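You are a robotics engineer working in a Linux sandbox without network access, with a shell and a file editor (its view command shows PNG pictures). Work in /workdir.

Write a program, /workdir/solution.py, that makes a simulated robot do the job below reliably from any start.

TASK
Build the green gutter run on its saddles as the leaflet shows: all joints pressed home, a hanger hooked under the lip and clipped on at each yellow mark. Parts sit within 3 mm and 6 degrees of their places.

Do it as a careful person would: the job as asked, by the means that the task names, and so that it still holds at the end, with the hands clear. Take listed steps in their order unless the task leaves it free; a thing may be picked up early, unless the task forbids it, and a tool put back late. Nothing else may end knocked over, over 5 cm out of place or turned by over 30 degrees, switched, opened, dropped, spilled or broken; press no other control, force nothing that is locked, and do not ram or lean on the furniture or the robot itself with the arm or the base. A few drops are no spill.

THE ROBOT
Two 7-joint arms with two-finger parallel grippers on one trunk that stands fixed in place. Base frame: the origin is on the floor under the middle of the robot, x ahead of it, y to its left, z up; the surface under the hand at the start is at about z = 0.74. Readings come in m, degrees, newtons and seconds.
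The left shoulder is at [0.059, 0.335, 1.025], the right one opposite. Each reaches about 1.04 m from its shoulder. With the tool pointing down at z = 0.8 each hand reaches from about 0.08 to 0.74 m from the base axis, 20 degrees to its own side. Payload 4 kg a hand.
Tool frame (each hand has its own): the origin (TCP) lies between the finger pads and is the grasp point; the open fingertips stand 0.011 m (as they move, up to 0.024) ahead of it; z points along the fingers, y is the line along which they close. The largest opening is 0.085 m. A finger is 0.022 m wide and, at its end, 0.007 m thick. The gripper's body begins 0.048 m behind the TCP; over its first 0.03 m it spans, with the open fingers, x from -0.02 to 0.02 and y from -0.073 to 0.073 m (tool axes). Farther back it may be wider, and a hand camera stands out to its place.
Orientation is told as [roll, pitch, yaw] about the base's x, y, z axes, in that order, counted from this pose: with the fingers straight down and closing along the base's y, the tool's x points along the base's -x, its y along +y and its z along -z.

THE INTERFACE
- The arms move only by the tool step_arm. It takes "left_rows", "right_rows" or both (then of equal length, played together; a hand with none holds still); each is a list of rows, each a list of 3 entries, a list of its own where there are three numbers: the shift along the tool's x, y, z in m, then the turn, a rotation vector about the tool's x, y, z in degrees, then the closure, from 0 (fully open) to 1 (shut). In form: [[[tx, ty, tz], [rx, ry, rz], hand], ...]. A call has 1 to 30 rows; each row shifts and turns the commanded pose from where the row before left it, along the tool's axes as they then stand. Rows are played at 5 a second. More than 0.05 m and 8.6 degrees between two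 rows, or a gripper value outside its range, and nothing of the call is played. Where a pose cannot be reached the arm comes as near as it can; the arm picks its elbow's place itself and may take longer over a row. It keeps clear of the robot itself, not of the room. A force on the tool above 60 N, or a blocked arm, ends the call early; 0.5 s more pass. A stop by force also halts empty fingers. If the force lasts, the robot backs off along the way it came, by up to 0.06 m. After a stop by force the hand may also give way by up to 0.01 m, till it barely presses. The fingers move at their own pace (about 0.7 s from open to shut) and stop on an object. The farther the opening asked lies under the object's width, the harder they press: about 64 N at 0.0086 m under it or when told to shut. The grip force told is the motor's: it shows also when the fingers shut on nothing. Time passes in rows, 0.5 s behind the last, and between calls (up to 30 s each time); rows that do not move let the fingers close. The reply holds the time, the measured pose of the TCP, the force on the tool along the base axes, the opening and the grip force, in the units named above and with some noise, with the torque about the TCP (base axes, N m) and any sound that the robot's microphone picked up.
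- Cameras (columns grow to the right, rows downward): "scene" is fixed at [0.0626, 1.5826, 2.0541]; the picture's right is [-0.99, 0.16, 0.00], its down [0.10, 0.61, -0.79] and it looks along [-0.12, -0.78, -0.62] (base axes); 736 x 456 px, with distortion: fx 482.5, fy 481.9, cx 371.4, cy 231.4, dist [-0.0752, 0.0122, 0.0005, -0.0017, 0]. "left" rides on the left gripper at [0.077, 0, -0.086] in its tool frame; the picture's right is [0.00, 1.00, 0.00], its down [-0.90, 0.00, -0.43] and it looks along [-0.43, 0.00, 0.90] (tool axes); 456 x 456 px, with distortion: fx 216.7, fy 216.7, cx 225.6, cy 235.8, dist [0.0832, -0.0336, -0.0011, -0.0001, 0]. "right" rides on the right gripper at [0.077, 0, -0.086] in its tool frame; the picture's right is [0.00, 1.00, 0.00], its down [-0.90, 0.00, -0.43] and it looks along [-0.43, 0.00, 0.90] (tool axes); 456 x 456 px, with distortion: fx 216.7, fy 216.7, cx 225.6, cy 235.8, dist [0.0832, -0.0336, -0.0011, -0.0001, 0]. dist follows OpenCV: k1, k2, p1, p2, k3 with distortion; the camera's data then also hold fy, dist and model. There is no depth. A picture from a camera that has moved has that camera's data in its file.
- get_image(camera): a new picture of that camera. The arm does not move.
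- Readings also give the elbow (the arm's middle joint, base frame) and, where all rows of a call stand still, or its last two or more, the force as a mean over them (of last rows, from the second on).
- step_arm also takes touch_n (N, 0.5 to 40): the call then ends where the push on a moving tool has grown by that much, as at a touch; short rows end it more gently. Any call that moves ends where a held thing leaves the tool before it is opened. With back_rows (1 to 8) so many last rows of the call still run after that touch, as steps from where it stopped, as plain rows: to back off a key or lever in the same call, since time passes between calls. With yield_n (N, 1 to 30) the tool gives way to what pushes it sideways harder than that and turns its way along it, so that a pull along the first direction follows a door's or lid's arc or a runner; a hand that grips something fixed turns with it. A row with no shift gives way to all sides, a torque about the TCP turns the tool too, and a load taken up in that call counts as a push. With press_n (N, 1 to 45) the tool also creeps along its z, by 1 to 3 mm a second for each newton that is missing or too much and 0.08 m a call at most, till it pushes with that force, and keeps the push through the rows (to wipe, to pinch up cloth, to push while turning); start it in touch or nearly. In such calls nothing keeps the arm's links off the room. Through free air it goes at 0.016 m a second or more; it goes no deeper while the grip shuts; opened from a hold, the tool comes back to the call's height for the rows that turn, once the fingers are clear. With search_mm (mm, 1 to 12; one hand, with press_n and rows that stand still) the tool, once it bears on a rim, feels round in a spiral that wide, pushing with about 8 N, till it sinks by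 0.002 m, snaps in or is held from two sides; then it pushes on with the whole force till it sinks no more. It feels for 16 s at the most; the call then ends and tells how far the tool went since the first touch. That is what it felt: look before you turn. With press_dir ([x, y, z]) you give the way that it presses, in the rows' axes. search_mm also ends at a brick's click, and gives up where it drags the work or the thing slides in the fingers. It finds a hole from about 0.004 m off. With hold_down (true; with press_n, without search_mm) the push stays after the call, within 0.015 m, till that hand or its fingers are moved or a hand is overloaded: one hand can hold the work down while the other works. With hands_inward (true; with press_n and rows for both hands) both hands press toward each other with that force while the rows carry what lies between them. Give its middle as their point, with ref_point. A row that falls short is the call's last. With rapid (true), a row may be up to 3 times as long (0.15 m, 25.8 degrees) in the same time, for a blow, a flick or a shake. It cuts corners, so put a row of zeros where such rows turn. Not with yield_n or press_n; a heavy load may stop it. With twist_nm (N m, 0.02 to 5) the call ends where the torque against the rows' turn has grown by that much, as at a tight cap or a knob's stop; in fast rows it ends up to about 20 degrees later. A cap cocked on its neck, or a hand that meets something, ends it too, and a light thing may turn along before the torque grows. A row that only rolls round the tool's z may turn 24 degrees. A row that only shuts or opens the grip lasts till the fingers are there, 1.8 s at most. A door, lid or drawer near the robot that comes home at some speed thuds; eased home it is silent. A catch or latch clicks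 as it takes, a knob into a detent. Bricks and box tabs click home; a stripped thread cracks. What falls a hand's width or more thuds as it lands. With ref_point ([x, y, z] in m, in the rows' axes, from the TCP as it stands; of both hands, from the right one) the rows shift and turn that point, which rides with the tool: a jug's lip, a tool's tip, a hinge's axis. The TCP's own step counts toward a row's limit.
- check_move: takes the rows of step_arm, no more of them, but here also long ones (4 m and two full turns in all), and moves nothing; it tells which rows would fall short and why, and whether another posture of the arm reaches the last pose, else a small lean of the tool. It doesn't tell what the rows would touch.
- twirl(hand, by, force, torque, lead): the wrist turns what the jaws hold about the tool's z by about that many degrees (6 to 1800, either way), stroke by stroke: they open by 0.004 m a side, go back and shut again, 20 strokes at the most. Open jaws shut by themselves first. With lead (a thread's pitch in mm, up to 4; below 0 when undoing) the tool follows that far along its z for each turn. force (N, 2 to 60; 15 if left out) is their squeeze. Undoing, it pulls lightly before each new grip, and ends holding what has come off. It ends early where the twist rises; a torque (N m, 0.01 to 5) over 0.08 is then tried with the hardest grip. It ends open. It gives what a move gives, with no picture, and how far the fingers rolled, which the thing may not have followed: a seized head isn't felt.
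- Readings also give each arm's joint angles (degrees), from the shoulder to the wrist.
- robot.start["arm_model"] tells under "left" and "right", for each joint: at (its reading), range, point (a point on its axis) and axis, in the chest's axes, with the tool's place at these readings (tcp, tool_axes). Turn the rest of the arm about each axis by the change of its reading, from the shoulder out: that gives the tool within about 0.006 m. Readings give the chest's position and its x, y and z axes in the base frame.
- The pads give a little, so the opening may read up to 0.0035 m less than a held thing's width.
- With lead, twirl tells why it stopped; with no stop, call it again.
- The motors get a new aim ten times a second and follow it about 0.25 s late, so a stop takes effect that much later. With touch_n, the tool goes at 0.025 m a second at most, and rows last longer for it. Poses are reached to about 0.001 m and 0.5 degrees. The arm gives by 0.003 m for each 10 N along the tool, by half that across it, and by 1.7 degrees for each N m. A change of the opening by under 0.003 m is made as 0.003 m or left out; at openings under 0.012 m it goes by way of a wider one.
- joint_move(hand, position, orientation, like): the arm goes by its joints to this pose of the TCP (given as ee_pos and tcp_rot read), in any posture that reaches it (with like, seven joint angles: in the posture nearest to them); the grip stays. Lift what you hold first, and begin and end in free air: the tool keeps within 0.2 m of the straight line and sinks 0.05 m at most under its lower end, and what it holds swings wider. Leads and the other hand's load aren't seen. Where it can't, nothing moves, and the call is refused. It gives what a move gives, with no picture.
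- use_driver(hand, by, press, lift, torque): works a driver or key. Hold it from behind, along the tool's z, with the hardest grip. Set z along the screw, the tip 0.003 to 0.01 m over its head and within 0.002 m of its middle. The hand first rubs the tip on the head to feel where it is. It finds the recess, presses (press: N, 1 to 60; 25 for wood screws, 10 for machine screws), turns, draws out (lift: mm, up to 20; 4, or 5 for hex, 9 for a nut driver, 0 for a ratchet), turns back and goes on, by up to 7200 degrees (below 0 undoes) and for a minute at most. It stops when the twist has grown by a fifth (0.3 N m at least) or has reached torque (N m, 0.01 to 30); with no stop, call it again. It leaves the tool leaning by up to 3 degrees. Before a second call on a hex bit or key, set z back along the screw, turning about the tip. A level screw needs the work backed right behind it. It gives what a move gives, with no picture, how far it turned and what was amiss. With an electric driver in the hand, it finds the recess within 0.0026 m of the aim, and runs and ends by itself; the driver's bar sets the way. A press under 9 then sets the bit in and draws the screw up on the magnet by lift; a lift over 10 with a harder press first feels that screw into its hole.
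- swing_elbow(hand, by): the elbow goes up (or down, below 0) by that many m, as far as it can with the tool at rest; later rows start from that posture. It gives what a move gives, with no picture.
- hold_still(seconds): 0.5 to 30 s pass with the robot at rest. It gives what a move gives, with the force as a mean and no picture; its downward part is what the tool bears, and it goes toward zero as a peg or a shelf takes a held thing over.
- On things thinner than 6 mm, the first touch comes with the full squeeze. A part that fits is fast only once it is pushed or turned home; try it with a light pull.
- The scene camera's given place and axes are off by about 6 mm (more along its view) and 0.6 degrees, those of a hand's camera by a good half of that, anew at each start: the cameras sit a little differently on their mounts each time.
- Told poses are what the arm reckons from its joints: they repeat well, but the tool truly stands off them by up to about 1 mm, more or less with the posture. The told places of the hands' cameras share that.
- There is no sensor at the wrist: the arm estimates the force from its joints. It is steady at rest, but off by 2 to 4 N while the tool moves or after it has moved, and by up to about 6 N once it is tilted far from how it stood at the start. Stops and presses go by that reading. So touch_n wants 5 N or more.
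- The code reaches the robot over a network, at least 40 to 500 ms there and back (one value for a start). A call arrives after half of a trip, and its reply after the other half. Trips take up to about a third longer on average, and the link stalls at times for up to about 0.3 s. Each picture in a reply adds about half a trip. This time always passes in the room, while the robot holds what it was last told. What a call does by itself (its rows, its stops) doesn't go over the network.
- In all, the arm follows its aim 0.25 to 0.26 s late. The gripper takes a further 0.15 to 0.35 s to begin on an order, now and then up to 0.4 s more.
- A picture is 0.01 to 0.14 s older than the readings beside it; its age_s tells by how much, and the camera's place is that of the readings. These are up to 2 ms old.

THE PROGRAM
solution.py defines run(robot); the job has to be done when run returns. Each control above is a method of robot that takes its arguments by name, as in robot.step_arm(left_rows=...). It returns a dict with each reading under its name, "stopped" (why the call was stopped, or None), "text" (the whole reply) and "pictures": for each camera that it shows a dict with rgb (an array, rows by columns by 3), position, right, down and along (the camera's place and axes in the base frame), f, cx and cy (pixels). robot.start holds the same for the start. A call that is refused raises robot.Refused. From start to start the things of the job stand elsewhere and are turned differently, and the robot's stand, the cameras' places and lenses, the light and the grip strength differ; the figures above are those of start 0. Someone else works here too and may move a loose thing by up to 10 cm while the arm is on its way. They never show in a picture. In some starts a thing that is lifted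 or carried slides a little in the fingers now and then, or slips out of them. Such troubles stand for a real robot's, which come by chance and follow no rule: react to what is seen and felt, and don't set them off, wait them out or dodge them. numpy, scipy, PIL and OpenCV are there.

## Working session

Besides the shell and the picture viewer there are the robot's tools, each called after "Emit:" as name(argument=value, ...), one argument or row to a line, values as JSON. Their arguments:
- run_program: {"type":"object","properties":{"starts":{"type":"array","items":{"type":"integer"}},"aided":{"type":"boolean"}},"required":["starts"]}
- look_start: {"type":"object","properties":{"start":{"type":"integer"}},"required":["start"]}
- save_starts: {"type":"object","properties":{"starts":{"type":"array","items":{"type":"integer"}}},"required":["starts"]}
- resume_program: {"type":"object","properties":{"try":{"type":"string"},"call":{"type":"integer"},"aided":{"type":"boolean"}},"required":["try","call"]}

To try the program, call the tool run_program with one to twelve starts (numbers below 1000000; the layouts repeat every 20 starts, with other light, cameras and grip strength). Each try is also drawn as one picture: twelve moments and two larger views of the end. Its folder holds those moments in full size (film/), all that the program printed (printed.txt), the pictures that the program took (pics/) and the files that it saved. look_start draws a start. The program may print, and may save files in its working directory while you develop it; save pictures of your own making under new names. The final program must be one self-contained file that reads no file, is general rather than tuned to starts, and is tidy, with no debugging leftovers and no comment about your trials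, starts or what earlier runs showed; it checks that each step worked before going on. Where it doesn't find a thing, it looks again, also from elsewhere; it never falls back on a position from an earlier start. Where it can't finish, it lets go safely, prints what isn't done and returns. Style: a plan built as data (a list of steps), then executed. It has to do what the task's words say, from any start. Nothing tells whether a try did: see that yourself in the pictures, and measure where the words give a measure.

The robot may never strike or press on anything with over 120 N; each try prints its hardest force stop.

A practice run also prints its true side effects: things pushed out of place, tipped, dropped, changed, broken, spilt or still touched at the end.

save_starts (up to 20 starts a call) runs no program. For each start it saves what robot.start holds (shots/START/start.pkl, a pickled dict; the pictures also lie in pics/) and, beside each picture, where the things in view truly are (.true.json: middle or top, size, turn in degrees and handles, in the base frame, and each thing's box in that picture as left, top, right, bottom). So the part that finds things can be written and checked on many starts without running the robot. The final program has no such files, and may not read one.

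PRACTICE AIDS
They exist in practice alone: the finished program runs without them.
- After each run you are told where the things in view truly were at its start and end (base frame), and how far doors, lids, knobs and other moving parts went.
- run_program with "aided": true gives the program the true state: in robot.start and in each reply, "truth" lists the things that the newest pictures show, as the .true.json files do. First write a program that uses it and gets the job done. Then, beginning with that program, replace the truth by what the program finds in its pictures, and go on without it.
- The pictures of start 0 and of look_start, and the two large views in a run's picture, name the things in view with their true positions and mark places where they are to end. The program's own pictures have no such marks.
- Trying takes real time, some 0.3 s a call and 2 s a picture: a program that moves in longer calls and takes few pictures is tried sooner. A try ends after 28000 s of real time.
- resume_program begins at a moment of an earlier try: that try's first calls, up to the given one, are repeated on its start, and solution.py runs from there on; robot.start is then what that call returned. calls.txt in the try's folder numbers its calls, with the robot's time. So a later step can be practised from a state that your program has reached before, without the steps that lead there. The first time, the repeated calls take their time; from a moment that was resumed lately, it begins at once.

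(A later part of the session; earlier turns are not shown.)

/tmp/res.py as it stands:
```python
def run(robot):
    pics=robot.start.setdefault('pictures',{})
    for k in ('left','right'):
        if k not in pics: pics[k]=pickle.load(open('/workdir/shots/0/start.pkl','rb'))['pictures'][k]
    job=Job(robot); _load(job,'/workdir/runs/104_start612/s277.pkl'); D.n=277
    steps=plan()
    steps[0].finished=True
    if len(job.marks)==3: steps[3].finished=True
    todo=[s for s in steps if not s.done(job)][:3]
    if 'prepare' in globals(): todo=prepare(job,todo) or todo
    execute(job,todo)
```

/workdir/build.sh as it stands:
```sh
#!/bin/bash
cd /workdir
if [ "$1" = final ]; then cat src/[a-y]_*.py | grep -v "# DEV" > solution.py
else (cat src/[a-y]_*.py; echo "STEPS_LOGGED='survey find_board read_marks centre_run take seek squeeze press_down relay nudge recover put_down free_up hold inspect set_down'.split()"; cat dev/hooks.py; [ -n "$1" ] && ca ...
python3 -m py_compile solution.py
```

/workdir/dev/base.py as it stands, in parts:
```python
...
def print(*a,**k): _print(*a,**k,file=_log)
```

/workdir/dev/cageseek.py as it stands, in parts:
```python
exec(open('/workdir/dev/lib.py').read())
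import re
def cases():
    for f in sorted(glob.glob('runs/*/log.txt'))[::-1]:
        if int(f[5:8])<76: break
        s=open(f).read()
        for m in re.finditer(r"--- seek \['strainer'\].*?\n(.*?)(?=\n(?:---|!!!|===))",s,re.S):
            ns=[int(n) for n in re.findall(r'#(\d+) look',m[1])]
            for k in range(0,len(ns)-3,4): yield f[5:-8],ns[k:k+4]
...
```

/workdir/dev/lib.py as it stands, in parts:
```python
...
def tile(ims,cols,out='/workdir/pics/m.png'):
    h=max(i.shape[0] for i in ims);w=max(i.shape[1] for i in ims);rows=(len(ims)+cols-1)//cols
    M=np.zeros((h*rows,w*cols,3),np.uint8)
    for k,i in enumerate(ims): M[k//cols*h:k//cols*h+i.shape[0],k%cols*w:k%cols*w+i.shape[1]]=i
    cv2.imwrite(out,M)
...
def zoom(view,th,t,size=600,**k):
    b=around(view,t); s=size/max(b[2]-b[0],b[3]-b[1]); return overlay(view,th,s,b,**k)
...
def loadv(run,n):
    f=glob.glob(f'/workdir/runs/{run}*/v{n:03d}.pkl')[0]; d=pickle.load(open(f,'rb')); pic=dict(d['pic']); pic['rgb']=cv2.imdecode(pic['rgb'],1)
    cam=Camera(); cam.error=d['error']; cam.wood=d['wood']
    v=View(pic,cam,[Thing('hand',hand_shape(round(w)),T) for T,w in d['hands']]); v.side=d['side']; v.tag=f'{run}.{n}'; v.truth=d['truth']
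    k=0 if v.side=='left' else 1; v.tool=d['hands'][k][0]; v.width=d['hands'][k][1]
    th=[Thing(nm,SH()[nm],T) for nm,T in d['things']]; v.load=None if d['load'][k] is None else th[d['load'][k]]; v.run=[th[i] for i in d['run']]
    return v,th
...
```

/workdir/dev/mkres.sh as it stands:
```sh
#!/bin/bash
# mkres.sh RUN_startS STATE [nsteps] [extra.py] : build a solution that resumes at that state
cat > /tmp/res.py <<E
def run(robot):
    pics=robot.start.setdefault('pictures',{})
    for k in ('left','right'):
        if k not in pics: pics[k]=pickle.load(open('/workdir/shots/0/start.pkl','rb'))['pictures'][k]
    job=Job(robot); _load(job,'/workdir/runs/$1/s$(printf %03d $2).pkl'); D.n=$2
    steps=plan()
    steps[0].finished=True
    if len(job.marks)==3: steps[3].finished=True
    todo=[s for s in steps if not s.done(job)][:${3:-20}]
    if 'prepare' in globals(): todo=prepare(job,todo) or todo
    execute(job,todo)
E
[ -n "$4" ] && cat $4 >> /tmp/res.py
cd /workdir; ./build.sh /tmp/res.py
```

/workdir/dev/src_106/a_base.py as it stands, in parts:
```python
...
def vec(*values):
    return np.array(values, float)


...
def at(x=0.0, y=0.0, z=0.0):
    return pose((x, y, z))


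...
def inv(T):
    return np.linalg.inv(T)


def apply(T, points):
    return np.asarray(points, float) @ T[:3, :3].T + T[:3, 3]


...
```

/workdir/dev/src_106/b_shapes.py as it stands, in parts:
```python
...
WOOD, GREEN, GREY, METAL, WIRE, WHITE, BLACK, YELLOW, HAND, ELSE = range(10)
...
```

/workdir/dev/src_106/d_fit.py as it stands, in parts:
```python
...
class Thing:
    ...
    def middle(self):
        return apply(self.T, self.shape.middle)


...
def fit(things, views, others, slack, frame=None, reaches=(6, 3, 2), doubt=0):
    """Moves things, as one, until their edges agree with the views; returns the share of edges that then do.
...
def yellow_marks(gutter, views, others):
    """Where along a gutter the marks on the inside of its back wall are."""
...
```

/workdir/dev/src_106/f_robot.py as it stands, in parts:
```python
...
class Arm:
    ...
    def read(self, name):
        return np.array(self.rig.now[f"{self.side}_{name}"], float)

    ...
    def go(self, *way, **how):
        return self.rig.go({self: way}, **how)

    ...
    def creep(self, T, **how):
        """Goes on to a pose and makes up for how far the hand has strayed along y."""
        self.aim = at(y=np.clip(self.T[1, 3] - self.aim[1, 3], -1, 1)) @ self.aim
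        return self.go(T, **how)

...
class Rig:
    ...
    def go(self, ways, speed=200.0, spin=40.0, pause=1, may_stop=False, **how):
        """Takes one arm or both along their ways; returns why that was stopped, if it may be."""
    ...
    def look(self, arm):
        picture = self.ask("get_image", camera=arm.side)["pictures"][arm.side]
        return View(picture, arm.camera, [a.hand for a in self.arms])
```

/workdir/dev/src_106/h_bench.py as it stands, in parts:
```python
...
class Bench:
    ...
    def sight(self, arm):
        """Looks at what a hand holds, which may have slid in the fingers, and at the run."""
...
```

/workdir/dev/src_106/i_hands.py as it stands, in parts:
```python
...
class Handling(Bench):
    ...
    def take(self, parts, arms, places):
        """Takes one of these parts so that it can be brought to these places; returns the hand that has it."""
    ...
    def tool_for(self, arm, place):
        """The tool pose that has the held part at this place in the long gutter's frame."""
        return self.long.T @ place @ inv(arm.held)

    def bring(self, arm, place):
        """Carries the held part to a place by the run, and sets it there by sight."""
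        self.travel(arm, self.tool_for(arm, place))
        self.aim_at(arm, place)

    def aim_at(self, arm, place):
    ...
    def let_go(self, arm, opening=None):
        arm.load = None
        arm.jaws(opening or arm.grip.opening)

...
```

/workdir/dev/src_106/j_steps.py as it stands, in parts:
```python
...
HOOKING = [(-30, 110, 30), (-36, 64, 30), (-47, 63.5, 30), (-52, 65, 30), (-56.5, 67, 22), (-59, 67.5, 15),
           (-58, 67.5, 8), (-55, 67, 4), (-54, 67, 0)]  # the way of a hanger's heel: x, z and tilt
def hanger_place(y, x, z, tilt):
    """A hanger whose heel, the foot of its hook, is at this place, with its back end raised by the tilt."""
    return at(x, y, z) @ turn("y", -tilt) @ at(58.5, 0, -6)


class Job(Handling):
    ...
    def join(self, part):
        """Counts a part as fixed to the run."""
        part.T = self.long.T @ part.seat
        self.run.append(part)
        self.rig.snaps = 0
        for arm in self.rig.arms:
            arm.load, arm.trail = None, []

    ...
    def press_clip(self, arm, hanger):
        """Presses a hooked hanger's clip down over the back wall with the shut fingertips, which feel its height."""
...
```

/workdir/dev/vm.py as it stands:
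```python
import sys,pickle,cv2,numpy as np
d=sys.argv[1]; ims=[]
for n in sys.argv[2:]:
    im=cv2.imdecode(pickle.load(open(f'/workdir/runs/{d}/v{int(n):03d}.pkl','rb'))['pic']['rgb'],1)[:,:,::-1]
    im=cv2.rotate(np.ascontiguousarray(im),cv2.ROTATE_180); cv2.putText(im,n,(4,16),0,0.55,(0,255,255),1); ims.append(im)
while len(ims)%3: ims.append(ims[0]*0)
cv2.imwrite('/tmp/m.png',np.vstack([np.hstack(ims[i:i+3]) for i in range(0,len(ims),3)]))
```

View /tmp/m.png

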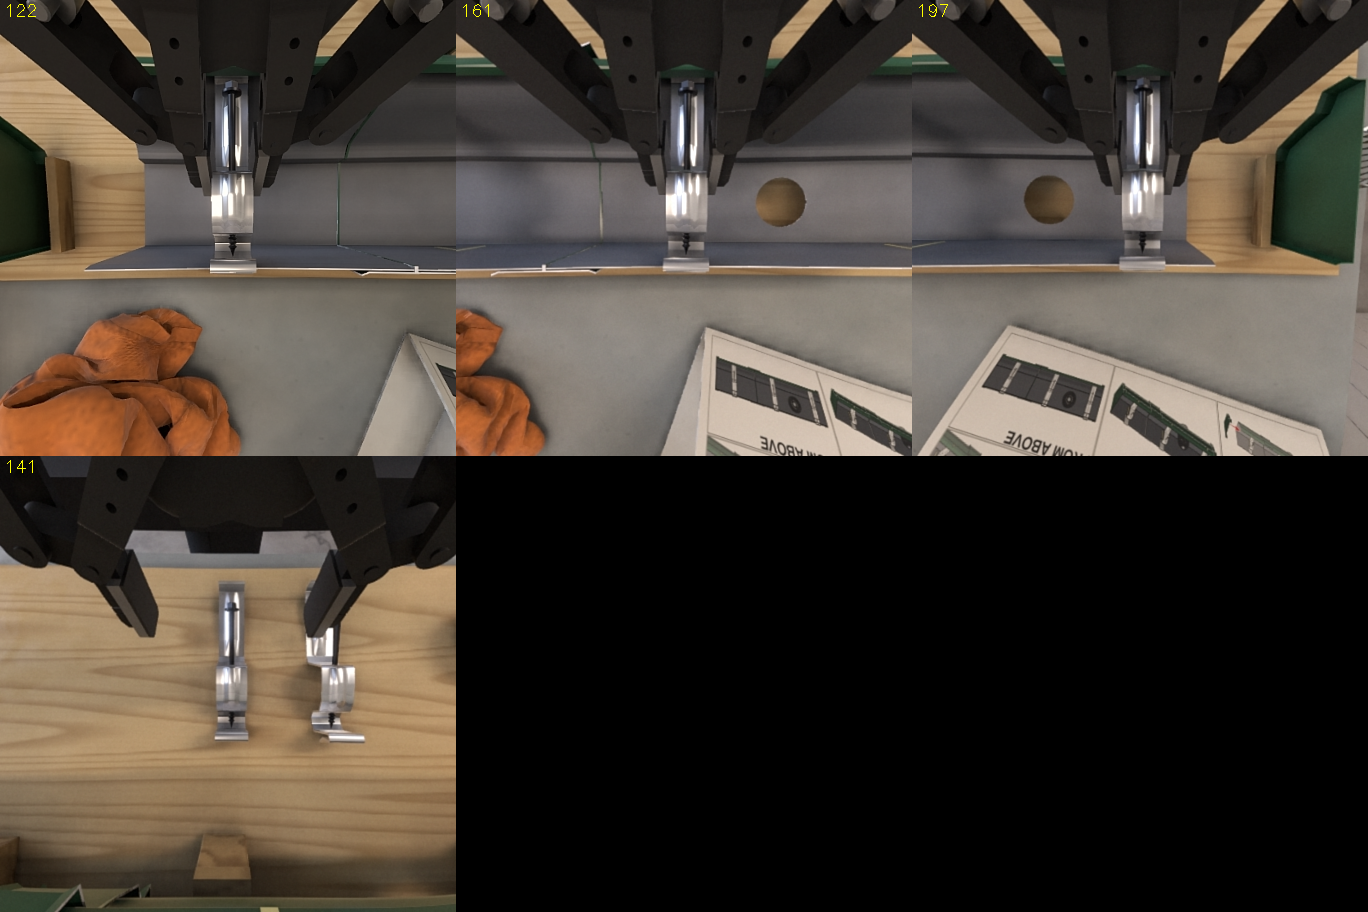

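```bash
cd /workdir; cat > /tmp/x1.py <<'E'
def _rel(job,arm,tag,hanger,y):
    v=job.rig.look(arm)
    T=D.truth or []
    l=next((u for u in T if 'long' in u['name']),None)
    hs=[u for u in T if 'hanger' in u['name']]
    h=min(hs,key=lambda u:abs(u['centre'][1]*1000-apply(job.long.T,(0,y,0))[1])+abs(u['centre'][2]*1000-875)) if hs else None
    log('REL',tag,l and (l['centre'],l['tilt']),h and (h['centre'],h['yaw'],h['tilt']), l and h and round(1000*(h['centre'][1]-l['centre'][1])))
    return v
def put_hanger(self, number):
    y = self.marks[number]
    way = [hanger_place(y, *point) for point in HOOKING]
    hangers = [part for part in self.loose if part.name == "hanger"]
    strayed = [part for part in hangers if part.last_seen is not None]
    arm = self.take(strayed[:1] or hangers, self.rig.arms, [way[0], way[-1]])
    hanger = arm.load
    hanger.seat = hanger_place(y, -55, 67.5, 0)
    self.bring(arm, way[0])
    arm.go(self.tool_for(arm, way[1]), speed=60)
    self.aim_at(arm, way[1])
    arm.go(*(self.tool_for(arm, place) for place in way[2:4]), speed=20, pause=0)
    self.sight(arm)
    arm.go(*(self.tool_for(arm, place) for place in way[3:6]), speed=20, spin=10, pause=0)
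    self.sight(arm)
    for k,place in enumerate(way[5:]):
        arm.creep(self.tool_for(arm, place), speed=20, spin=10)
        _rel(self,arm,f'creep{k}',hanger,y)
    arm.creep(at(z=-5) @ arm.aim, speed=25)
    _rel(self,arm,'down',hanger,y)
    arm.go(arm.T, speed=40)
    _rel(self,arm,'rest',hanger,y)
    self.let_go(arm)
    _rel(self,arm,'open',hanger,y)
    self.press_clip(arm, hanger)
    _rel(self,arm,'clipped',hanger,y)
Job.put_hanger=put_hanger
E
dev/mkres.sh 107_start650 138 2 /tmp/x1.py; grep -n "^=== " runs/107_start650/log.txt | head -8; grep "^=== hook" runs/097_start400/log.txt runs/100_start423/log.txt
```

```text
1:=== find the board and the parts (state 0)
50:=== press the joiner onto the long gutter (state 29)
89:=== press the short gutter into the joiner (state 60)
138:=== find the yellow marks (state 100)
144:=== hook and clip on hanger 1 (state 102)
193:=== hook and clip on hanger 2 (state 138)
247:=== hook and clip on hanger 3 (state 177)
295:=== press the outlet into its hole (state 212)
runs/097_start400/log.txt:=== hook and clip on hanger 1 (state 107)
runs/097_start400/log.txt:=== hook and clip on hanger 2 (state 156)
runs/097_start400/log.txt:=== hook and clip on hanger 2 (state 175)
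runs/097_start400/log.txt:=== hook and clip on hanger 3 (state 220)
runs/100_start423/log.txt:=== hook and clip on hanger 1 (state 130)
runs/100_start423/log.txt:=== hook and clip on hanger 2 (state 168)
runs/100_start423/log.txt:=== hook and clip on hanger 3 (state 209)
```

Emit:
resume_program(
  try="107_start650",
  call=138,
  aided=true,
)

```text
start 650: the program ran to its end; ended at 377 s after 92 calls; force stops 0; side effects: none; picture: runs/109_start650/film.png
truly, at the start (base frame, m): long green gutter middle [0.52, 0.1, 0.833], turned -90.0 degrees; hidden hanger middle [0.357, 0.09, 0.773], turned -90.0 degrees; hidden hanger middle [0.357, 0.015, 0.773], turned -90.0 degrees; hidden hanger middle [0.337, -0.061, 0.773], turned -112.0 degrees; wire leaf strainer middle [0.502, 0.423, 0.789], turned -177.0 degrees; green slip joiner middle [0.357, -0.156, 0.799], turned 0.0 degrees; short green gutter middle [0.357, -0.33, 0.797], turned 0.0 degrees; green left-hand end cap middle [0.522, 0.368, 0.8], turned -180.0 degrees; green right-hand end cap middle [0.522, -0.365, 0.8], turned 0.0 degrees; drop outlet middle [0.34, 0.226, 0.768], turned 134.0 degrees; clip middle [0.42, 0.09, 0.774], turned to -6.0 degrees (shut -6.0, open 25.0); clip middle [0.42, 0.015, 0.774], turned to -6.0 degrees (shut -6.0, open 25.0); clip middle [0.396, -0.085, 0.774], turned to -6.0 degrees (shut -6.0, open 25.0); gutter kit board middle [0.45, 0.0, 0.768], turned -90.0 degrees; orange crew t-shirt middle [0.783, -0.302, 0.784], its own corners (two of the hem, then the upper outer ends) [[0.877, -0.294, 0.743], [0.773, -0.321, 0.742], [0.864, -0.173, 0.752], [0.852, -0.362, 0.741]], the middle of its top edge [0.673, -0.27, 0.744], 12% lying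 open
truly, at the end (base frame, m): long green gutter middle [0.521, 0.102, 0.833], turned -90.0 degrees; hidden hanger middle [0.524, 0.216, 0.87], turned -90.0 degrees; hidden hanger middle [0.524, 0.026, 0.87], turned -90.0 degrees; hidden hanger middle [0.524, -0.164, 0.87], turned -90.0 degrees; wire leaf strainer middle [0.502, 0.423, 0.789], turned -177.0 degrees; green slip joiner middle [0.521, -0.059, 0.831], turned 0.0 degrees; short green gutter middle [0.521, -0.155, 0.833], turned 0.0 degrees; green left-hand end cap middle [0.522, 0.367, 0.8], turned -180.0 degrees; green right-hand end cap middle [0.522, -0.365, 0.8], turned 0.0 degrees; drop outlet middle [0.34, 0.226, 0.768], turned 134.0 degrees; clip middle [0.588, 0.216, 0.87], turned to -3.1 degrees (shut -6.0, open 25.0); clip middle [0.588, 0.026, 0.871], turned to -3.8 degrees (shut -6.0, open 25.0); gutter leaflet middle [0.858, 0.218, 0.873], turned -109.0 degrees; gutter kit board middle [0.45, 0.0, 0.768], turned -90.0 degrees; folded crew t-shirt middle [0.649, -0.614, 0.769], turned -89.0 degrees; folded crew t-shirt middle [0.666, -0.609, 0.749], turned -91.0 degrees
truly, parts that move: clip turns from -6 (shut) to 25 (open) degrees: -6 at the start, -6 to -6 on the way, -6 at the end; clip turns from -6 (shut) to 25 (open) degrees: -6 at the start, -6 to -6 on the way, -6 at the end; clip turns from -6 (shut) to 25 (open) degrees: -6 at the start, -6 to -6 on the way, -6 at the end; clip turns from -6 (shut) to 25 (open) degrees: -6 at the start, -6 to -6 on the way, -6 at the end; clip turns from -6 (shut) to 25 (open) degrees: -6 at the start, -6 to -6 on the way, -6 at the end; clip turns from -6 (shut) to 25 (open) degrees: -6 at the start, -6 to -6 on the way, -6 at the end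; clip turns from -6 (shut) to 25 (open) degrees: -6 at the start, -6 to -6 on the way, -6 at the end; clip turns from -6 (shut) to 25 (open) degrees: -6 at the start, -6 to -6 on the way, -6 at the end
the gutter run is built
```

```bash
cd /workdir; grep -B2 "^REL" runs/109_start650/log.txt | grep -v look | grep -v '^--' | sed -E 's/\[ +/[/g; s/ +/ /g' | cut -c1-150
```

```text
#163 [304] L[-4.4 -74. 106.2][-0.2 -30.2 179.5] F[0 -3 -1] w21.9 d1.6 
REL creep0 ([0.518, 0.1, 0.834], 4) ([0.514, 0.026, 0.884], -90.0, 16) -74
#165 [306] L[0.1 -73.5 99.9][0. -23.1 179.6] F[-1 -2 2] w21.9 d0.7 
REL creep1 ([0.519, 0.101, 0.834], 2) ([0.517, 0.027, 0.878], -90.0, 9) -74
#167 [307] L[5.3 -73.8 97.6][-0. -19.6 179.9] F[-2 0 5] w21.9 d2.8 
REL creep2 ([0.52, 0.101, 0.833], 0) ([0.522, 0.026, 0.876], -90.0, 5) -75
#169 [309] L[7.3 -74.2 93.4][-0.2 -14.9 179.7] F[-4 -3 5] w21.9 d2.9 
REL creep3 ([0.52, 0.101, 0.833], 0) ([0.523, 0.026, 0.872], -90.0, 2) -75
#171 [310] L[7.5 -74.2 92.9][-0.3 -14.6 179.7] F[-4 -3 10] w21.9 d7.4 
REL down ([0.52, 0.101, 0.833], 0) ([0.523, 0.026, 0.871], -90.0, 2) -75
#173 [312] L[7.3 -74. 92.9][-0.4 -14.3 179.6] F[-2 -4 1] w21.9 d0.3 
REL rest ([0.52, 0.101, 0.833], 0) ([0.523, 0.026, 0.871], -90.0, 2) -75
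#175 [313] L[7.7 -73.2 93.4][-0.1 -14.5 179.6] F[-3 -1 0] w39.6 d1.1 
REL open ([0.52, 0.102, 0.833], 0) ([0.523, 0.027, 0.872], -90.0, 1) -75
#185 [325] L[40.5 -74.4 168.8][0.1 -15.3 180. ] F[0 0 1] w0.0 d4.3 
REL clipped ([0.52, 0.102, 0.833], 0) ([0.523, 0.026, 0.87], -90.0, 0) -76
#208 [356] L[-3.6 116.1 106.3][-0.1 -30.9 180. ] F[1 0 -1] w21.9 d0.6 
REL creep0 ([0.518, 0.102, 0.834], 3) ([0.514, 0.216, 0.884], -90.0, 16) 114
#210 [358] L[1.8 116.8 99.5][-0. -23.7 180.4] F[0 0 -1] w21.9 d0.8 
REL creep1 ([0.519, 0.102, 0.833], 1) ([0.519, 0.217, 0.878], -90.0, 9) 115
#212 [360] L[5.9 116. 97.1][-0.3 -19.8 180.1] F[-2 0 3] w21.9 d2.9 
REL creep2 ([0.52, 0.102, 0.833], 0) ([0.522, 0.216, 0.876], -90.0, 5) 114
#214 [361] L[8.6 115.7 91.7][-0.2 -15.7 180.2] F[1 0 3] w21.9 d2.0 
REL creep3 ([0.521, 0.102, 0.833], 0) ([0.524, 0.216, 0.871], -90.0, 1) 114
#216 [363] L[8.7 115.6 91.3][-0.1 -15.5 180.2] F[-1 1 11] w21.9 d6.5 
REL down ([0.521, 0.102, 0.833], 0) ([0.524, 0.216, 0.87], -90.0, 1) 114
#218 [364] L[8.4 115.8 91.4][-0.1 -15.4 180.2] F[-1 -1 1] w21.9 d0.4 
REL rest ([0.521, 0.102, 0.833], 0) ([0.524, 0.216, 0.87], -90.0, 1) 114
#220 [366] L[8.4 116. 91.3][-0.3 -15.9 180.2] F[0 -1 -1] w39.6 d0.5 
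REL open ([0.521, 0.102, 0.833], 0) ([0.524, 0.216, 0.871], -90.0, 1) 114
#229 [377] L[42.4 116.4 168.8][0.3 -15.1 180.1] F[-1 0 -1] w0.0 d4.5 
REL clipped ([0.521, 0.102, 0.833], 0) ([0.524, 0.216, 0.87], -90.0, 0) 114
```

```bash
cd /workdir; ls runs/109_start650/v*; python3 dev/vm.py 109_start650 176 186 230; cat dev/lib.py; sed -n 1,150p src/d_fit.py
```

```text
runs/109_start650/v141.pkl
runs/109_start650/v147.pkl
runs/109_start650/v149.pkl
runs/109_start650/v152.pkl
runs/109_start650/v156.pkl
runs/109_start650/v160.pkl
runs/109_start650/v162.pkl
runs/109_start650/v164.pkl
runs/109_start650/v166.pkl
runs/109_start650/v168.pkl
runs/109_start650/v170.pkl
runs/109_start650/v172.pkl
runs/109_start650/v174.pkl
runs/109_start650/v176.pkl
runs/109_start650/v186.pkl
runs/109_start650/v189.pkl
runs/109_start650/v194.pkl
runs/109_start650/v196.pkl
runs/109_start650/v198.pkl
runs/109_start650/v202.pkl
runs/109_start650/v205.pkl
runs/109_start650/v207.pkl
runs/109_start650/v209.pkl
runs/109_start650/v211.pkl
runs/109_start650/v213.pkl
runs/109_start650/v215.pkl
runs/109_start650/v217.pkl
runs/109_start650/v219.pkl
runs/109_start650/v221.pkl
runs/109_start650/v230.pkl
import glob,pickle,time,sys,os
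os.chdir('/workdir')
for _f in sorted(glob.glob('/workdir/src/[a-y]_*.py')): exec(compile(open(_f).read(),_f,'exec'),globals())
np.set_printoptions(suppress=True,precision=2,linewidth=170)
def truth(T,name): return [t for t in T if name in t['name']]
def tile(ims,cols,out='/workdir/pics/m.png'):
    h=max(i.shape[0] for i in ims);w=max(i.shape[1] for i in ims);rows=(len(ims)+cols-1)//cols
    M=np.zeros((h*rows,w*cols,3),np.uint8)
    for k,i in enumerate(ims): M[k//cols*h:k//cols*h+i.shape[0],k%cols*w:k%cols*w+i.shape[1]]=i
    cv2.imwrite(out,M)
import functools
hand_shape=functools.lru_cache(None)(hand_shape)
def shapes(): return dict(long=gutter_shape(LONG,HOLE),short=gutter_shape(SHORT),joiner=joiner_shape(),lcap=cap_shape(-1),rcap=cap_shape(1),hanger=hanger_shape(),outlet=outlet_shape(),strainer=strainer_shape(),board=board_shape())
def true_things(T,S):
    out=[]
    for t in T:
        n=t['name']; c=np.array(t['centre'])*1000; yaw=t.get('yaw',0)
        if 'long' in n: out.append(Thing('long',S['long'],pose(c)@turn('z',yaw+90)@at(0,0,-45)))
        elif 'short' in n: out.append(Thing('short',S['short'],pose(c)@turn('z',yaw)@at(0,0,-45)))
        elif 'joiner' in n: out.append(Thing('joiner',S['joiner'],pose(c)@turn('z',yaw)@at(0,0,-43)))
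        elif 'left-hand' in n: out.append(Thing('lcap',S['lcap'],pose(c)@at(0,7,-43)))
        elif 'right-hand' in n: out.append(Thing('rcap',S['rcap'],pose(c)@at(0,-7,-43)))
        elif 'hanger' in n: out.append(Thing('hanger',S['hanger'],pose(c)@turn('z',yaw+90)@at(0,0,-21)))
        elif 'outlet' in n: out.append(Thing('outlet',S['outlet'],pose(c)@at(0,0,-16.5)))
        elif 'strainer' in n: out.append(Thing('strainer',S['strainer'],pose(c)@at(0,0,-37.5)))
    return out
def handthings(hands): return [Thing('hand',hand_shape(round(w)),pose(p,R)) for p,R,w in hands]
def load_survey(f,S):
    d=pickle.load(open(f,'rb')); G=d['G']; cf=f.replace('.pkl','_cal.pkl')
    cams=pickle.load(open(cf,'rb')) if os.path.exists(cf) else {}
    views=[]; out={}
    for side in ('left','right'):
        cam=Camera(); vs=[View(v['pic'],cam,handthings(v['hands'])) for v in d['views'] if v['side']==side]
        if side in cams: cam.error,z=cams[side]
        else:
            xs,ys=np.meshgrid(np.arange(-245,105.),np.arange(-545,345.),indexing='ij'); grid=np.stack([xs+G[0],ys+G[1],0*xs],-1)
            z=calibrate(cam,vs[1:],grid,752.)
        out[side]=(cam.error,z); cam.level=z
        for i,v in enumerate(vs): v.side=side; v.tag=f'{side[0]}{i}'
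        views+=vs
    pickle.dump(out,open(cf,'wb'))
    T=list(d['start'])
    for v in d['views']:
        for t in v['truth'] or []:
            if not any(t['name']==u['name'] and t['centre']==u['centre'] for u in T): T.append(t)
    th=true_things(T,S); th.append(Thing('board',S['board'],at(round(G[0]/10)*10,G[1],788)))
    return views,th,G
PAL=np.array([(60,140,200),(0,160,0),(130,110,110),(255,200,200),(255,0,255),(255,255,255),(0,0,0),(0,255,255),(0,0,160),(70,70,70)],np.uint8)
def render(view,things,step=1):
    u,v=np.meshgrid(np.arange(0,456,step),np.arange(0,456,step)); rays=view.rays(np.stack([u,v],-1))*100
    st=np.concatenate([cast(view.T[:3,3],r,things+view.near)[0] for r in np.array_split(rays,20)])
    return st.reshape(u.shape)
def overlay(view,things,s=2,box=None,match=False,only=None,gain=1.0,edges=()):
    x0,y0,x1,y1=box or (0,0,456,456)
    im=cv2.resize((255*(view.rgb[y0:y1,x0:x1,::-1]/255)**(1/gain)).astype(np.uint8),None,fx=s,fy=s,interpolation=cv2.INTER_CUBIC)
    def dot(uv,c,r=1):
        for p in uv: cv2.circle(im,tuple(np.round(((p-(x0,y0)+0.5)*s-0.5)*8).astype(int)),int(r*8),c,-1,cv2.LINE_AA,3)
    for t in things:
        if only and t.name not in only: continue
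        o=Outline(view,t,[x for x in things if x is not t])
        if not len(o.points): continue
        p=view.pixels(o.points)
        if match:
            uv,c=o.match(np.eye(4),2); ok=(c>0.4)&(np.linalg.norm(uv-p,axis=1)<1); dot(p[ok],(0,255,255),0.6); dot(p[~ok],(0,0,255),0.6)
        else: dot(p,(0,0,255),0.6)
    for t in edges: dot(view.pixels(apply(t.T,t.shape.edge)).clip(-50,500),(255,255,0),0.5)
    cv2.putText(im,getattr(view,'tag',''),(4,16),0,0.55,(0,255,255),1)
    return im
def load_close(f,views,side=None):
    d=pickle.load(open(f,'rb')); p=np.array(d['pic']['position'])*1000
    r=d.get('read',{})
    if side is None:
        side=min(('left','right'),key=lambda s:np.linalg.norm(np.array(r[s+'_ee_pos'])*1000-p)) if 'left_ee_pos' in r else None
    v=View(d['pic'],next(v.camera for v in views if v.side==(side or 'left'))); v.side=side; v.tag=f.split('/')[-1][:-4]; v.truth=d.get('truth')
    E=np.eye(4); E[:3,:3]=np.array([[0,1,0],[-0.9026,0,-0.4305],[-0.4305,0,0.9026]]).T; E[:3,3]=(77,0,-86)
    v.tool=v.told@inv(E); v.near=[Thing('hand',hand_shape(85),v.tool)]
    return v
def around(view,t,pad=12):
    uv=view.pixels(apply(t.T,t.shape.cloud)); a=(uv.min(0)-pad).clip(0,456).astype(int); b=(uv.max(0)+pad).clip(0,456).astype(int); return (a[0],a[1],b[0],b[1])
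def zoom(view,th,t,size=600,**k):
    b=around(view,t); s=size/max(b[2]-b[0],b[3]-b[1]); return overlay(view,th,s,b,**k)
SIDE4=dict(h_s0='left',h_s1='left',h_top='left',j_top='right',j_y90='right',j_y90b='right',l_end='right',l_end2='left',l_top='left',lc_top='left',o_s1='left',o_s2='left',rc_in='right',rc_in2='right',rc_out='right',rc_top='right',s_end0='right',s_end1='right',sad_top='right',w_s='left',w_top='left')

# ---- v-files of runs
_SH={}
def SH():
    if not _SH:
        s=shapes(); _SH.update({'board':s['board'],'long gutter':s['long'],'short gutter':s['short'],'joiner':s['joiner'],'hanger':s['hanger'],'outlet':s['outlet'],'strainer':s['strainer'],'left cap':s['lcap'],'right cap':s['rcap']})
    return _SH
def loadv(run,n):
    f=glob.glob(f'/workdir/runs/{run}*/v{n:03d}.pkl')[0]; d=pickle.load(open(f,'rb')); pic=dict(d['pic']); pic['rgb']=cv2.imdecode(pic['rgb'],1)
    cam=Camera(); cam.error=d['error']; cam.wood=d['wood']
    v=View(pic,cam,[Thing('hand',hand_shape(round(w)),T) for T,w in d['hands']]); v.side=d['side']; v.tag=f'{run}.{n}'; v.truth=d['truth']
    k=0 if v.side=='left' else 1; v.tool=d['hands'][k][0]; v.width=d['hands'][k][1]
    th=[Thing(nm,SH()[nm],T) for nm,T in d['things']]; v.load=None if d['load'][k] is None else th[d['load'][k]]; v.run=[th[i] for i in d['run']]
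    return v,th
def tr(v,t):
    N={'long gutter':'long','short gutter':'short','left cap':'left-hand','right cap':'right-hand'}
    c=[u for u in v.truth or [] if N.get(t.name,t.name) in u['name']]
    return min(c,key=lambda u:np.linalg.norm(np.array(u['centre'])*1000-t.middle)) if c else None

# ---------------------------------------------------------------- fitting shapes to pictures

# Usual tone of each stuff next to the board's wood (light, warm, green), and its spread.
TONE = np.array([(-0.1, 0, 0), (-0.75, -0.5, 0.21), (-0.48, -0.5, -0.08), (0.25, -0.46, -0.06), (-0.1, -0.33, -0.05),
                 (0.2, -0.42, -0.06), (-1.1, -0.42, -0.06), (0, -0.15, 0.08), (-1.15, -0.46, -0.07),
                 (-0.15, -0.43, -0.06)])
SPREAD = np.array([(0.3, 0.06, 0.015), (0.4, 0.2, 0.05), (0.25, 0.07, 0.015), (0.3, 0.07, 0.015), (0.3, 0.1, 0.02),
                   (0.35, 0.06, 0.015), (0.35, 0.1, 0.03), (0.3, 0.1, 0.03), (0.25, 0.08, 0.02), (1.0, 0.1, 0.03)])


class Thing:
    def __init__(self, name, shape, T=None):
        self.name, self.shape, self.T = name, shape, T

    @property
    def middle(self):
        return apply(self.T, self.shape.middle)


def cast(eye, rays, things):
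    """The stuff that each ray meets first, at which multiple of its length, and the number of that thing."""
    rays = rays.astype(np.float32)
    stuff, depth, owner = np.full(len(rays), ELSE), np.full(len(rays), np.inf, np.float32), np.full(len(rays), -1)
    for number, thing in enumerate(things):
        shape, back = thing.shape, inv(thing.T)
        corners, local = shape.faces - apply(back, eye), (rays @ back[:3, :3].T).astype(np.float32)
        low, high = (f(corners, axis=(0, 1)) / (local + 1e-9) for f in (np.min, np.max))
        near = np.flatnonzero(np.maximum(low, high).min(axis=1) >= np.minimum(low, high).max(axis=1).clip(0) - 1e-3)
        if not len(near):
            continue
        height = np.einsum("ij,ij->i", corners[:, 0], shape.normals)
        walls = unit(np.cross(corners, np.roll(corners, -1, axis=1))) * np.sign(height)[:, None, None]
        inside = np.ones((len(near), len(corners)), bool)
        for side in range(4):
            inside &= local[near] @ walls[:, side].T.astype(np.float32) >= -1e-4
        ray, face = np.nonzero(inside & (np.abs(height) > 1e-3))
        ray = near[ray]
        far = height[face] / np.einsum("ij,ij->i", local[ray], shape.normals[face])
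        far[shape.stuff[face, 0] == WOOD] *= 1.015  # what lies flat on wood is seen in front of it
        order = np.argsort(-far)
        order = order[(far[order] > 0.05) & (far[order] < depth[ray[order]])]
        ray, face = ray[order], face[order]
        depth[ray], owner[ray], stuff[ray] = far[order], number, shape.stuff[face, (height[face] > 0).astype(int)]
    return stuff, depth, owner


class Outline:
    """The points of a thing's edges that a view should show, with the stuff on either side of each."""

    def __init__(self, view, thing, others):
        self.view = view
        scene, eye = [thing, *others, *view.near], view.T[:3, 3]
        points, tangents = apply(thing.T, thing.shape.edge), thing.shape.tangent @ thing.T[:3, :3].T
        uv = view.pixels(points)
        along = view.pixels(points + 0.5 * tangents) - uv
        kept = np.flatnonzero(view.shows(uv, 5) & (np.linalg.norm(along, axis=1) > 0.08))
        rays = points[kept] - eye
        aside = unit(np.cross(rays, tangents[kept])) * np.linalg.norm(rays, axis=1)[:, None] / view.lens[0, 0]
        hits = cast(eye, np.r_[rays - 0.1 * aside, rays + 0.1 * aside], scene)
        stuff, depth, owner = (np.reshape(a, (2, -1)) for a in hits)
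        a, b = stuff
        sharp = np.linalg.norm((TONE[b] - TONE[a]) / np.hypot(SPREAD[a], SPREAD[b]), axis=1) > 1.3
        good = sharp & (depth.min(axis=0) > 0.99) & (owner == 0).any(axis=0)
        kept, rays, aside, stuff = kept[good], rays[good], aside[good], stuff[:, good]
        wide = cast(eye, np.r_[rays - 2 * aside, rays + 2 * aside], scene)[0].reshape(2, -1)
        good = (wide == stuff).all(axis=0)
        self.index = kept = kept[good]
        self.points, self.stuff = points[kept], stuff[:, good]
        normals = unit(along[kept]) @ np.array([[0, 1], [-1, 0]])
        toward = view.pixels(points[kept] + aside[good]) - uv[kept]
        self.normals = normals * np.sign(np.sum(normals * toward, axis=1))[:, None]

    def match(self, move, reach):
        """Looks across each edge for the step between its two stuffs: where it is, and how clear (0 to 1)."""
        uv = self.view.pixels(apply(move, self.points))
        steps = np.arange(-2 * reach - 4, 2 * reach + 5) / 2
        a, b = self.stuff
        gap = TONE[b] - TONE[a]
        axis = gap / (SPREAD[a] ** 2 + SPREAD[b] ** 2)
        axis /= np.sum(axis * gap, axis=1)[:, None]
        tones = sample(self.view.tones, uv[:, None] + steps[:, None] * self.normals[:, None])
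        level = np.einsum("nsk,nk->ns", tones - TONE[a][:, None], axis).clip(-0.3, 1.3)
        rise = (level[:, 8:] + level[:, 6:-2] - level[:, 2:-6] - level[:, :-8]) / 2
        best = np.argmax(rise * (1 - 0.3 * (steps[4:-4] / reach) ** 2), axis=1)
        clear = rise[np.arange(len(best)), best].clip(0, 1)
        uv = uv + steps[4 + best, None] * self.normals
        colours = sample(self.view.rgb, uv[:, None] + np.linspace(-2, 2, 9)[:, None] * self.normals[:, None])
        change = colours[:, -1] - colours[:, 0]
        share = np.einsum("nsk,nk->ns", colours - colours[:, :1], change) / (np.sum(change ** 2, axis=1)[:, None] + 1)
        finer = 2 - (share.clip(0, 1).sum(axis=1) - 0.5) / 2
        return uv + finer.clip(-1, 1)[:, None] * self.normals, clear


class Rings:
    """The points of a cage's wire rings that a view should show. They serve in place of its outline."""

    def __init__(self, view, thing, others):
        self.view, eye, a = view, view.T[:3, 3], np.linspace(0, 2 * np.pi, 48, endpoint=False)
        points, ahead = (apply(thing.T, [(r * np.cos(b), r * np.sin(b), z) for r, z in RINGS[:2] for b in a + by])
                         for by in (0, 0.01))

        def seen(places):
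            return view.shows(view.pixels(places), 5) & (cast(eye, places - eye, [*others, *view.near])[1] > 0.99)

        kept, inside = seen(points), apply(thing.T, thing.shape.cloud[::3] * (0.8, 0.8, 0.9) + (0, 0, 4))
        self.points = points[kept]
        self.normals = unit(view.pixels(ahead) - view.pixels(points))[kept] @ np.array([[0, 1], [-1, 0]])
        mesh = sample(view.mesh, view.pixels(inside))[seen(inside)]  # rings count only on a mesh
        self.trust = np.clip(np.percentile(mesh, 30) / 0.012 - 0.8, 0, 1) if len(mesh) else 0.0

    def match(self, move, reach):
        """Looks across each ring for a thin light line: where it is, and how clear (0 to 1)."""
        uv, steps = self.view.pixels(apply(move, self.points)), np.arange(-4 * reach - 10, 4 * reach + 11) / 4
        across = uv[:, None] + steps[:, None] * self.normals[:, None]
        along = self.normals[:, None, ::-1] * (1, -1)
        level = sum(sample(self.view.blue, across + by * along) for by in (-1.5, 0, 1.5)) / 3
        sides = level[:, 20:], level[:, :-20]
        ridge = level[:, 10:-10] - 0.7 * np.maximum(*sides) - 0.3 * np.minimum(*sides)
        best = np.argmax(ridge * (1 - 0.3 * (steps[10:-10] / reach) ** 2), axis=1)
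        clear = (ridge[np.arange(len(best)), best] / 0.12).clip(0, 1)
        return uv + steps[10 + best, None] * self.normals, self.trust * clear


def fit(things, views, others, slack, frame=None, reaches=(6, 3, 2), doubt=0):
    """Moves things, as one, until their edges agree with the views; returns the share of edges that then do.

    slack tells how far they may be from where they were thought to be: along and about the frame's axes.
    doubt is a number of edge points that count as disagreeing, so that a few good ones prove nothing."""
    frame = pose(things[0].middle) if frame is None else frame
    slack, x = np.r_[slack[:3], np.radians(slack[3:])], np.zeros(6)
    scene = [*things, *(other for other in others if other not in things)]
    kind = Rings if things[0].shape.is_cage else Outline
    for reach in reaches:
        outlines = [kind(view, thing, [other for other in scene if other is not thing])
                    for view in views for thing in things]
        outlines, undo = [o for o in outlines if len(o.points)], inv(frame @ screw(x))
        if not outlines:
            return 0.0
        for _ in range(2):
            found = [o.match(frame @ screw(x) @ undo, reach) for o in outlines]
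            clear = np.concatenate([c for _, c in found])

            def gaps(six):
                move = frame @ screw(six) @ undo
                return np.concatenate([np.sum((o.view.pixels(apply(move, o.points)) - uv) * o.normals, axis=1)
                                       for o, (uv, _) in zip(outlines, found)])

            gap = gaps(x)
            slope = np.column_stack([(gaps(x + 1e-4 * e) - gap) / 1e-4 for e in np.eye(6)])
```

View /tmp/m.png

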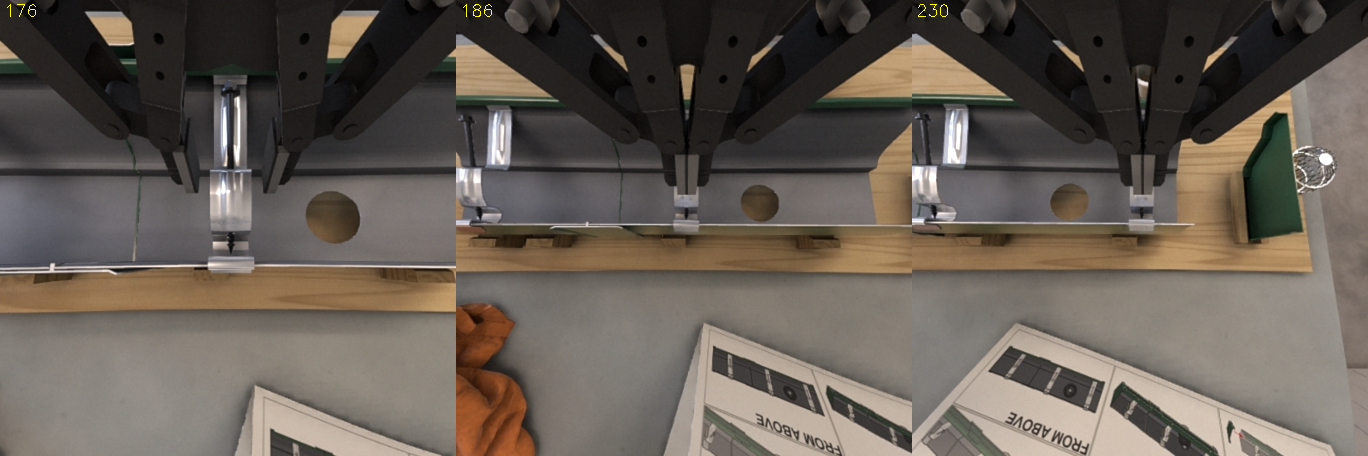

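```bash
cd /workdir; cat > /tmp/t10.py <<'E'
exec(open('/workdir/dev/lib.py').read())
import re
rows=[]
for f in sorted(glob.glob('runs/*/log.txt'))[::-1]:
    if not 86<=int(f[5:8])<=107: continue
    s=open(f).read()
    if '=== press on the left cap' not in s or '=== find the board' not in s: continue
    run=f[5:-8]
    a=s.index('=== press the outlet'); b=s.index('=== set the strainer')
    ns=[int(x) for x in re.findall(r'#(\d+) look',s[a:b])][-4:]
    if len(ns)<4 or ns[1]!=ns[0]+1: continue
    vs=[loadv(run,n) for n in ns]; th=vs[-1][1]; views=[v for v,_ in vs]; R=views[-1].run
    long=R[0]; green=[t for t in R if GREEN in t.shape.stuff]; T0=long.T; seats=[inv(T0)@t.T for t in R]
    fit(green,views,th,vec(4,6,0.01,0.001,0.001,1),T0@at(20,-80,0))
    for t,S in zip(R,seats): t.T=long.T@S
    out=[]
    TT=sum((v.truth or [] for v in views),[])
    l=next(u for u in TT if 'long' in u['name'])
    for h in sorted([t for t in R if t.name=='hanger'],key=lambda t:t.T[1,3]):
        ag=fit([h],views,th,vec(0.5,4,0.5,0.1,0.1,1.5))
        y=(inv(long.T)@h.T)[1,3]
        u=min((u for u in TT if 'hanger' in u['name']),key=lambda u:abs(u['centre'][1]*1000-h.middle[1]))
        yt=1000*(u['centre'][1]-l['centre'][1])
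        out+= [y-yt]; print(f'{ag:.2f} {y-min((-265,-75,115),key=lambda m:abs(m-y)):5.1f} {yt-min((-265,-75,115),key=lambda m:abs(m-y)):3.0f}',end=' | ')
    print(run); rows.append(out)
print(np.mean(rows,0),np.std(rows,0))
E
timeout 550 python3 /tmp/t10.py
```

```text
0.53   1.2   1 | 0.54  -0.7  -1 | 0.52  -1.0   0 | 107_start657
0.57  -1.2  -1 | 0.55  -2.8  -3 | 0.45  -0.5  -1 | 107_start650
0.52  -0.2  -1 | 0.56   1.2   1 | 0.42  -0.3  -1 | 107_start649
0.57   0.8   0 | 0.58  -0.7  -1 | 0.52  -0.5  -1 | 107_start644
0.52  -1.7  -2 | 0.44   0.8   0 | 0.43  -1.0  -2 | 107_start643
0.54  -0.4   0 | 0.55   0.7   1 | 0.44  -0.4   0 | 107_start632
0.47  -0.0   0 | 0.56  -0.8  -1 | 0.47  -0.0  -0 | 104_start617
0.52   0.5   0 | 0.42   1.2   1 | 0.44  -0.6  -1 | 104_start609
0.54   0.5   0 | 0.58   1.3   1 | 0.50   0.3   0 | 104_start603
0.53   1.4   0 | 0.35   0.7   0 | 0.42  -1.7  -2 | 104_start600
0.57   2.5   1 | 0.25   2.4  -0 | 0.49  -1.5  -1 | 104_start510
0.44   0.1   1 | 0.50  -1.5  -1 | 0.35   0.9   1 | 100_start434
0.58   1.6   1 | 0.45  -1.0  -1 | 0.46  -1.1  -1 | 100_start433
0.54   0.5   0 | 0.47   1.2   1 | 0.43  -2.0  -2 | 100_start432
0.47  -0.4  -1 | 0.44  -0.6  -1 | 0.40  -0.9  -1 | 100_start424
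0.55   2.0   2 | 0.17   0.8   3 | 0.35  -1.0   0 | 100_start423
0.58   1.4   1 | 0.50  -0.6  -1 | 0.45  -0.1  -0 | 100_start415
0.51  -1.8  -2 | 0.55  -0.9  -1 | 0.45  -0.5  -1 | 098_start416
0.48   0.2   1 | 0.58  -0.0   1 | 0.43  -0.4   0 | 098_start412
0.59   1.1   1 | 0.44   0.1  -0 | 0.49  -1.2  -0 | 098_start410
0.48  -0.5  -1 | 0.54   0.5   1 | 0.43   0.0  -0 | 098_start409
0.64  -0.9  -1 | 0.56  -0.2   0 | 0.51  -1.3  -1 | 098_start406
[ 0.3   0.1  -0.03] [0.58 0.79 0.55]
```

```bash
cd /workdir; cat > /tmp/t11.py <<'E'
exec(open('/workdir/dev/lib.py').read())
import re
ims=[]
for run in ('100_start423','104_start510'):
    s=open(f'runs/{run}/log.txt').read()
    a=s.index('=== press the outlet'); b=s.index('=== set the strainer')
    ns=[int(x) for x in re.findall(r'#(\d+) look',s[a:b])][-4:]
    vs=[loadv(run,n) for n in ns]; th=vs[-1][1]; views=[v for v,_ in vs]; R=views[-1].run
    long=R[0]; green=[t for t in R if GREEN in t.shape.stuff]; T0=long.T; seats=[inv(T0)@t.T for t in R]
    fit(green,views,th,vec(4,6,0.01,0.001,0.001,1),T0@at(20,-80,0))
    for t,S in zip(R,seats): t.T=long.T@S
    h=sorted([t for t in R if t.name=='hanger'],key=lambda t:t.T[1,3])[1]
    fit([h],views,th,vec(0.5,4,0.5,0.1,0.1,1.5))
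    for v in views:
        try: ims.append(zoom(v,th,h,380,match=True,only=['hanger']))
        except Exception as e: print(e)
tile(ims,4,'/tmp/m.png')
E
python3 /tmp/t11.py
```

```text
OpenCV(4.12.0) /io/opencv/modules/imgproc/src/resize.cpp:4208: error: (-215:Assertion failed) !ssize.empty() in function 'resize'

OpenCV(4.12.0) /io/opencv/modules/imgproc/src/resize.cpp:4208: error: (-215:Assertion failed) !ssize.empty() in function 'resize'
```

View /tmp/m.png

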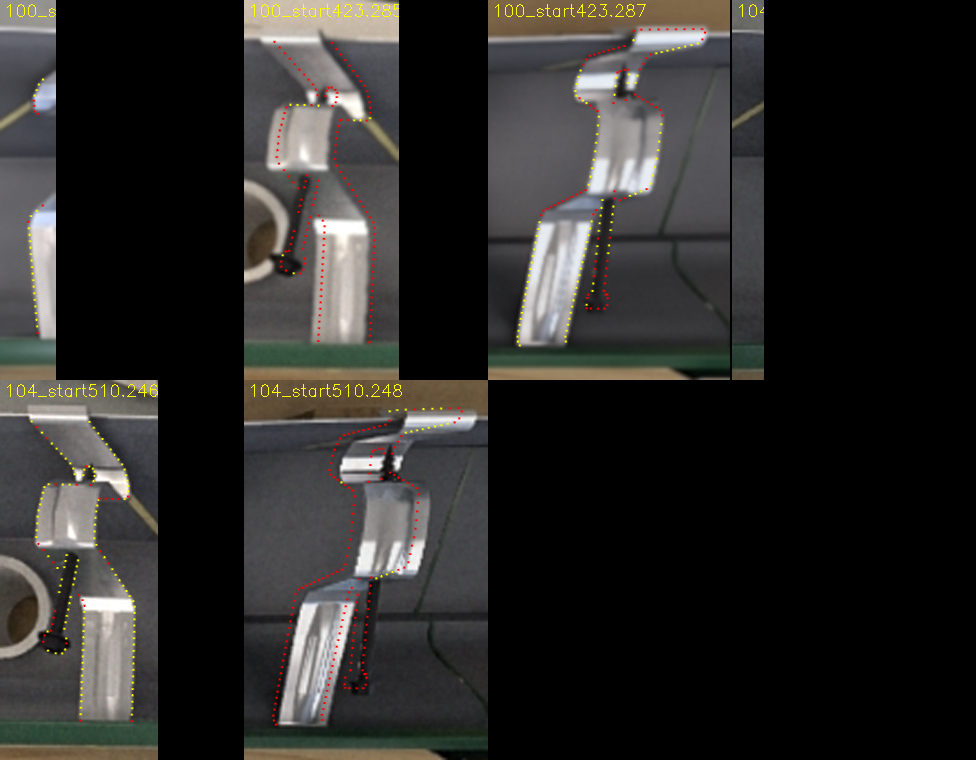

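```bash
cd /workdir; cat > /tmp/t12.py <<'E'
exec(open('/workdir/dev/lib.py').read())
import re
rows=[]
for f in sorted(glob.glob('runs/*/log.txt'))[::-1]:
    if not 98<=int(f[5:8])<=107: continue
    s=open(f).read()
    if '=== press on the left cap' not in s or '=== find the board' not in s: continue
    run=f[5:-8]
    a=s.index('=== press the outlet'); b=s.index('=== set the strainer')
    ns=[int(x) for x in re.findall(r'#(\d+) look',s[a:b])][-4:]
    if len(ns)<4 or ns[1]!=ns[0]+1: continue
    vs=[loadv(run,n) for n in ns]; th=vs[-1][1]; views=[v for v,_ in vs]; R=views[-1].run
    long=R[0]; green=[t for t in R if GREEN in t.shape.stuff]; T0=long.T; seats=[inv(T0)@t.T for t in R]
    fit(green,views,th,vec(4,6,0.01,0.001,0.001,1),T0@at(20,-80,0))
    for t,S in zip(R,seats): t.T=long.T@S
    short=next(t for t in R if t.name=='short gutter')
    TT=sum((v.truth or [] for v in views),[])
    l=next(u for u in TT if 'long' in u['name'])
    H=sorted([t for t in R if t.name=='hanger'],key=lambda t:t.T[1,3]); base=[h.T for h in H]
    res=[[] for _ in H]
    for i,v in enumerate(views):
        ys=[]
        for h,B in zip(H,base):
            h.T=B; ag=fit([h],[v],th,vec(2,4,0.1,0.1,0.1,0.5),doubt=15); ys.append((ag,(inv(long.T)@h.T)[1,3]))
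        marks=[m+(inv(long.T)@g.T)[1,3] for g in (long,short) for m in yellow_marks(g,[v],[t for t in th if t is not g])]
        for k,(ag,y) in enumerate(ys):
            m=[m for m in marks if abs(m-y)<12]
            if ag>0.3 and m: res[k].append((i,y-m[0]))
    out=[]
    for k,h in enumerate(H):
        u=min((u for u in TT if 'hanger' in u['name']),key=lambda u:abs(u['centre'][1]*1000-h.middle[1]))
        yt=1000*(u['centre'][1]-l['centre'][1])-(-265,-75,115)[k]
        print(f'{yt:3.0f}:',' '.join(f'{i}){d:4.1f}' for i,d in res[k]).ljust(22),end='|'); out.append(np.mean([d for _,d in res[k]])-yt if res[k] else np.nan)
    print(run); rows.append(out)
print(np.nanmean(rows,0),np.nanstd(rows,0))
E
timeout 550 python3 /tmp/t12.py
```

```text
  1:                       | -1:                       |  0:                       |107_start657
 -1:                       | -3:                       | -1:                       |107_start650
 -1:                       |  1:                       | -1:                       |107_start649
  0:                       | -1:                       | -1:                       |107_start644
 -2:                       |  0:                       | -2:                       |107_start643
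  0:                       |  1:                       |  0:                       |107_start632
  0:                       | -1:                       | -0:                       |104_start617
  0:                       |  1:                       | -1:                       |104_start609
  0:                       |  1:                       |  0:                       |104_start603
  0:                       |  0:                       | -2:                       |104_start600
  1:                       | -0:                       | -1:                       |104_start510
  1:                       | -1:                       |  1:                       |100_start434
  1:                       | -1:                       | -1:                       |100_start433
  0:                       |  1:                       | -2:                       |100_start432
 -1:                       | -1:                       | -1:                       |100_start424
  2:                       |  3:                       |  0:                       |100_start423
  1:                       | -1:                       | -0:                       |100_start415
 -2:                       | -1:                       | -1:                       |098_start416
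  1:                       |  1:                       |  0:                       |098_start412
  1:                       | -0:                       | -0:                       |098_start410
 -1:                       |  1:                       | -0:                       |098_start409
 -1:                       |  0:                       | -1:                       |098_start406
[nan nan nan] [nan nan nan]/tmp/t12.py:35: RuntimeWarning: Mean of empty slice
  print(np.nanmean(rows,0),np.nanstd(rows,0))
numpy/lib/_nanfunctions_impl.py:2015: RuntimeWarning: Degrees of freedom <= 0 for slice.
  var = nanvar(a, axis=axis, dtype=dtype, out=out, ddof=ddof,
```

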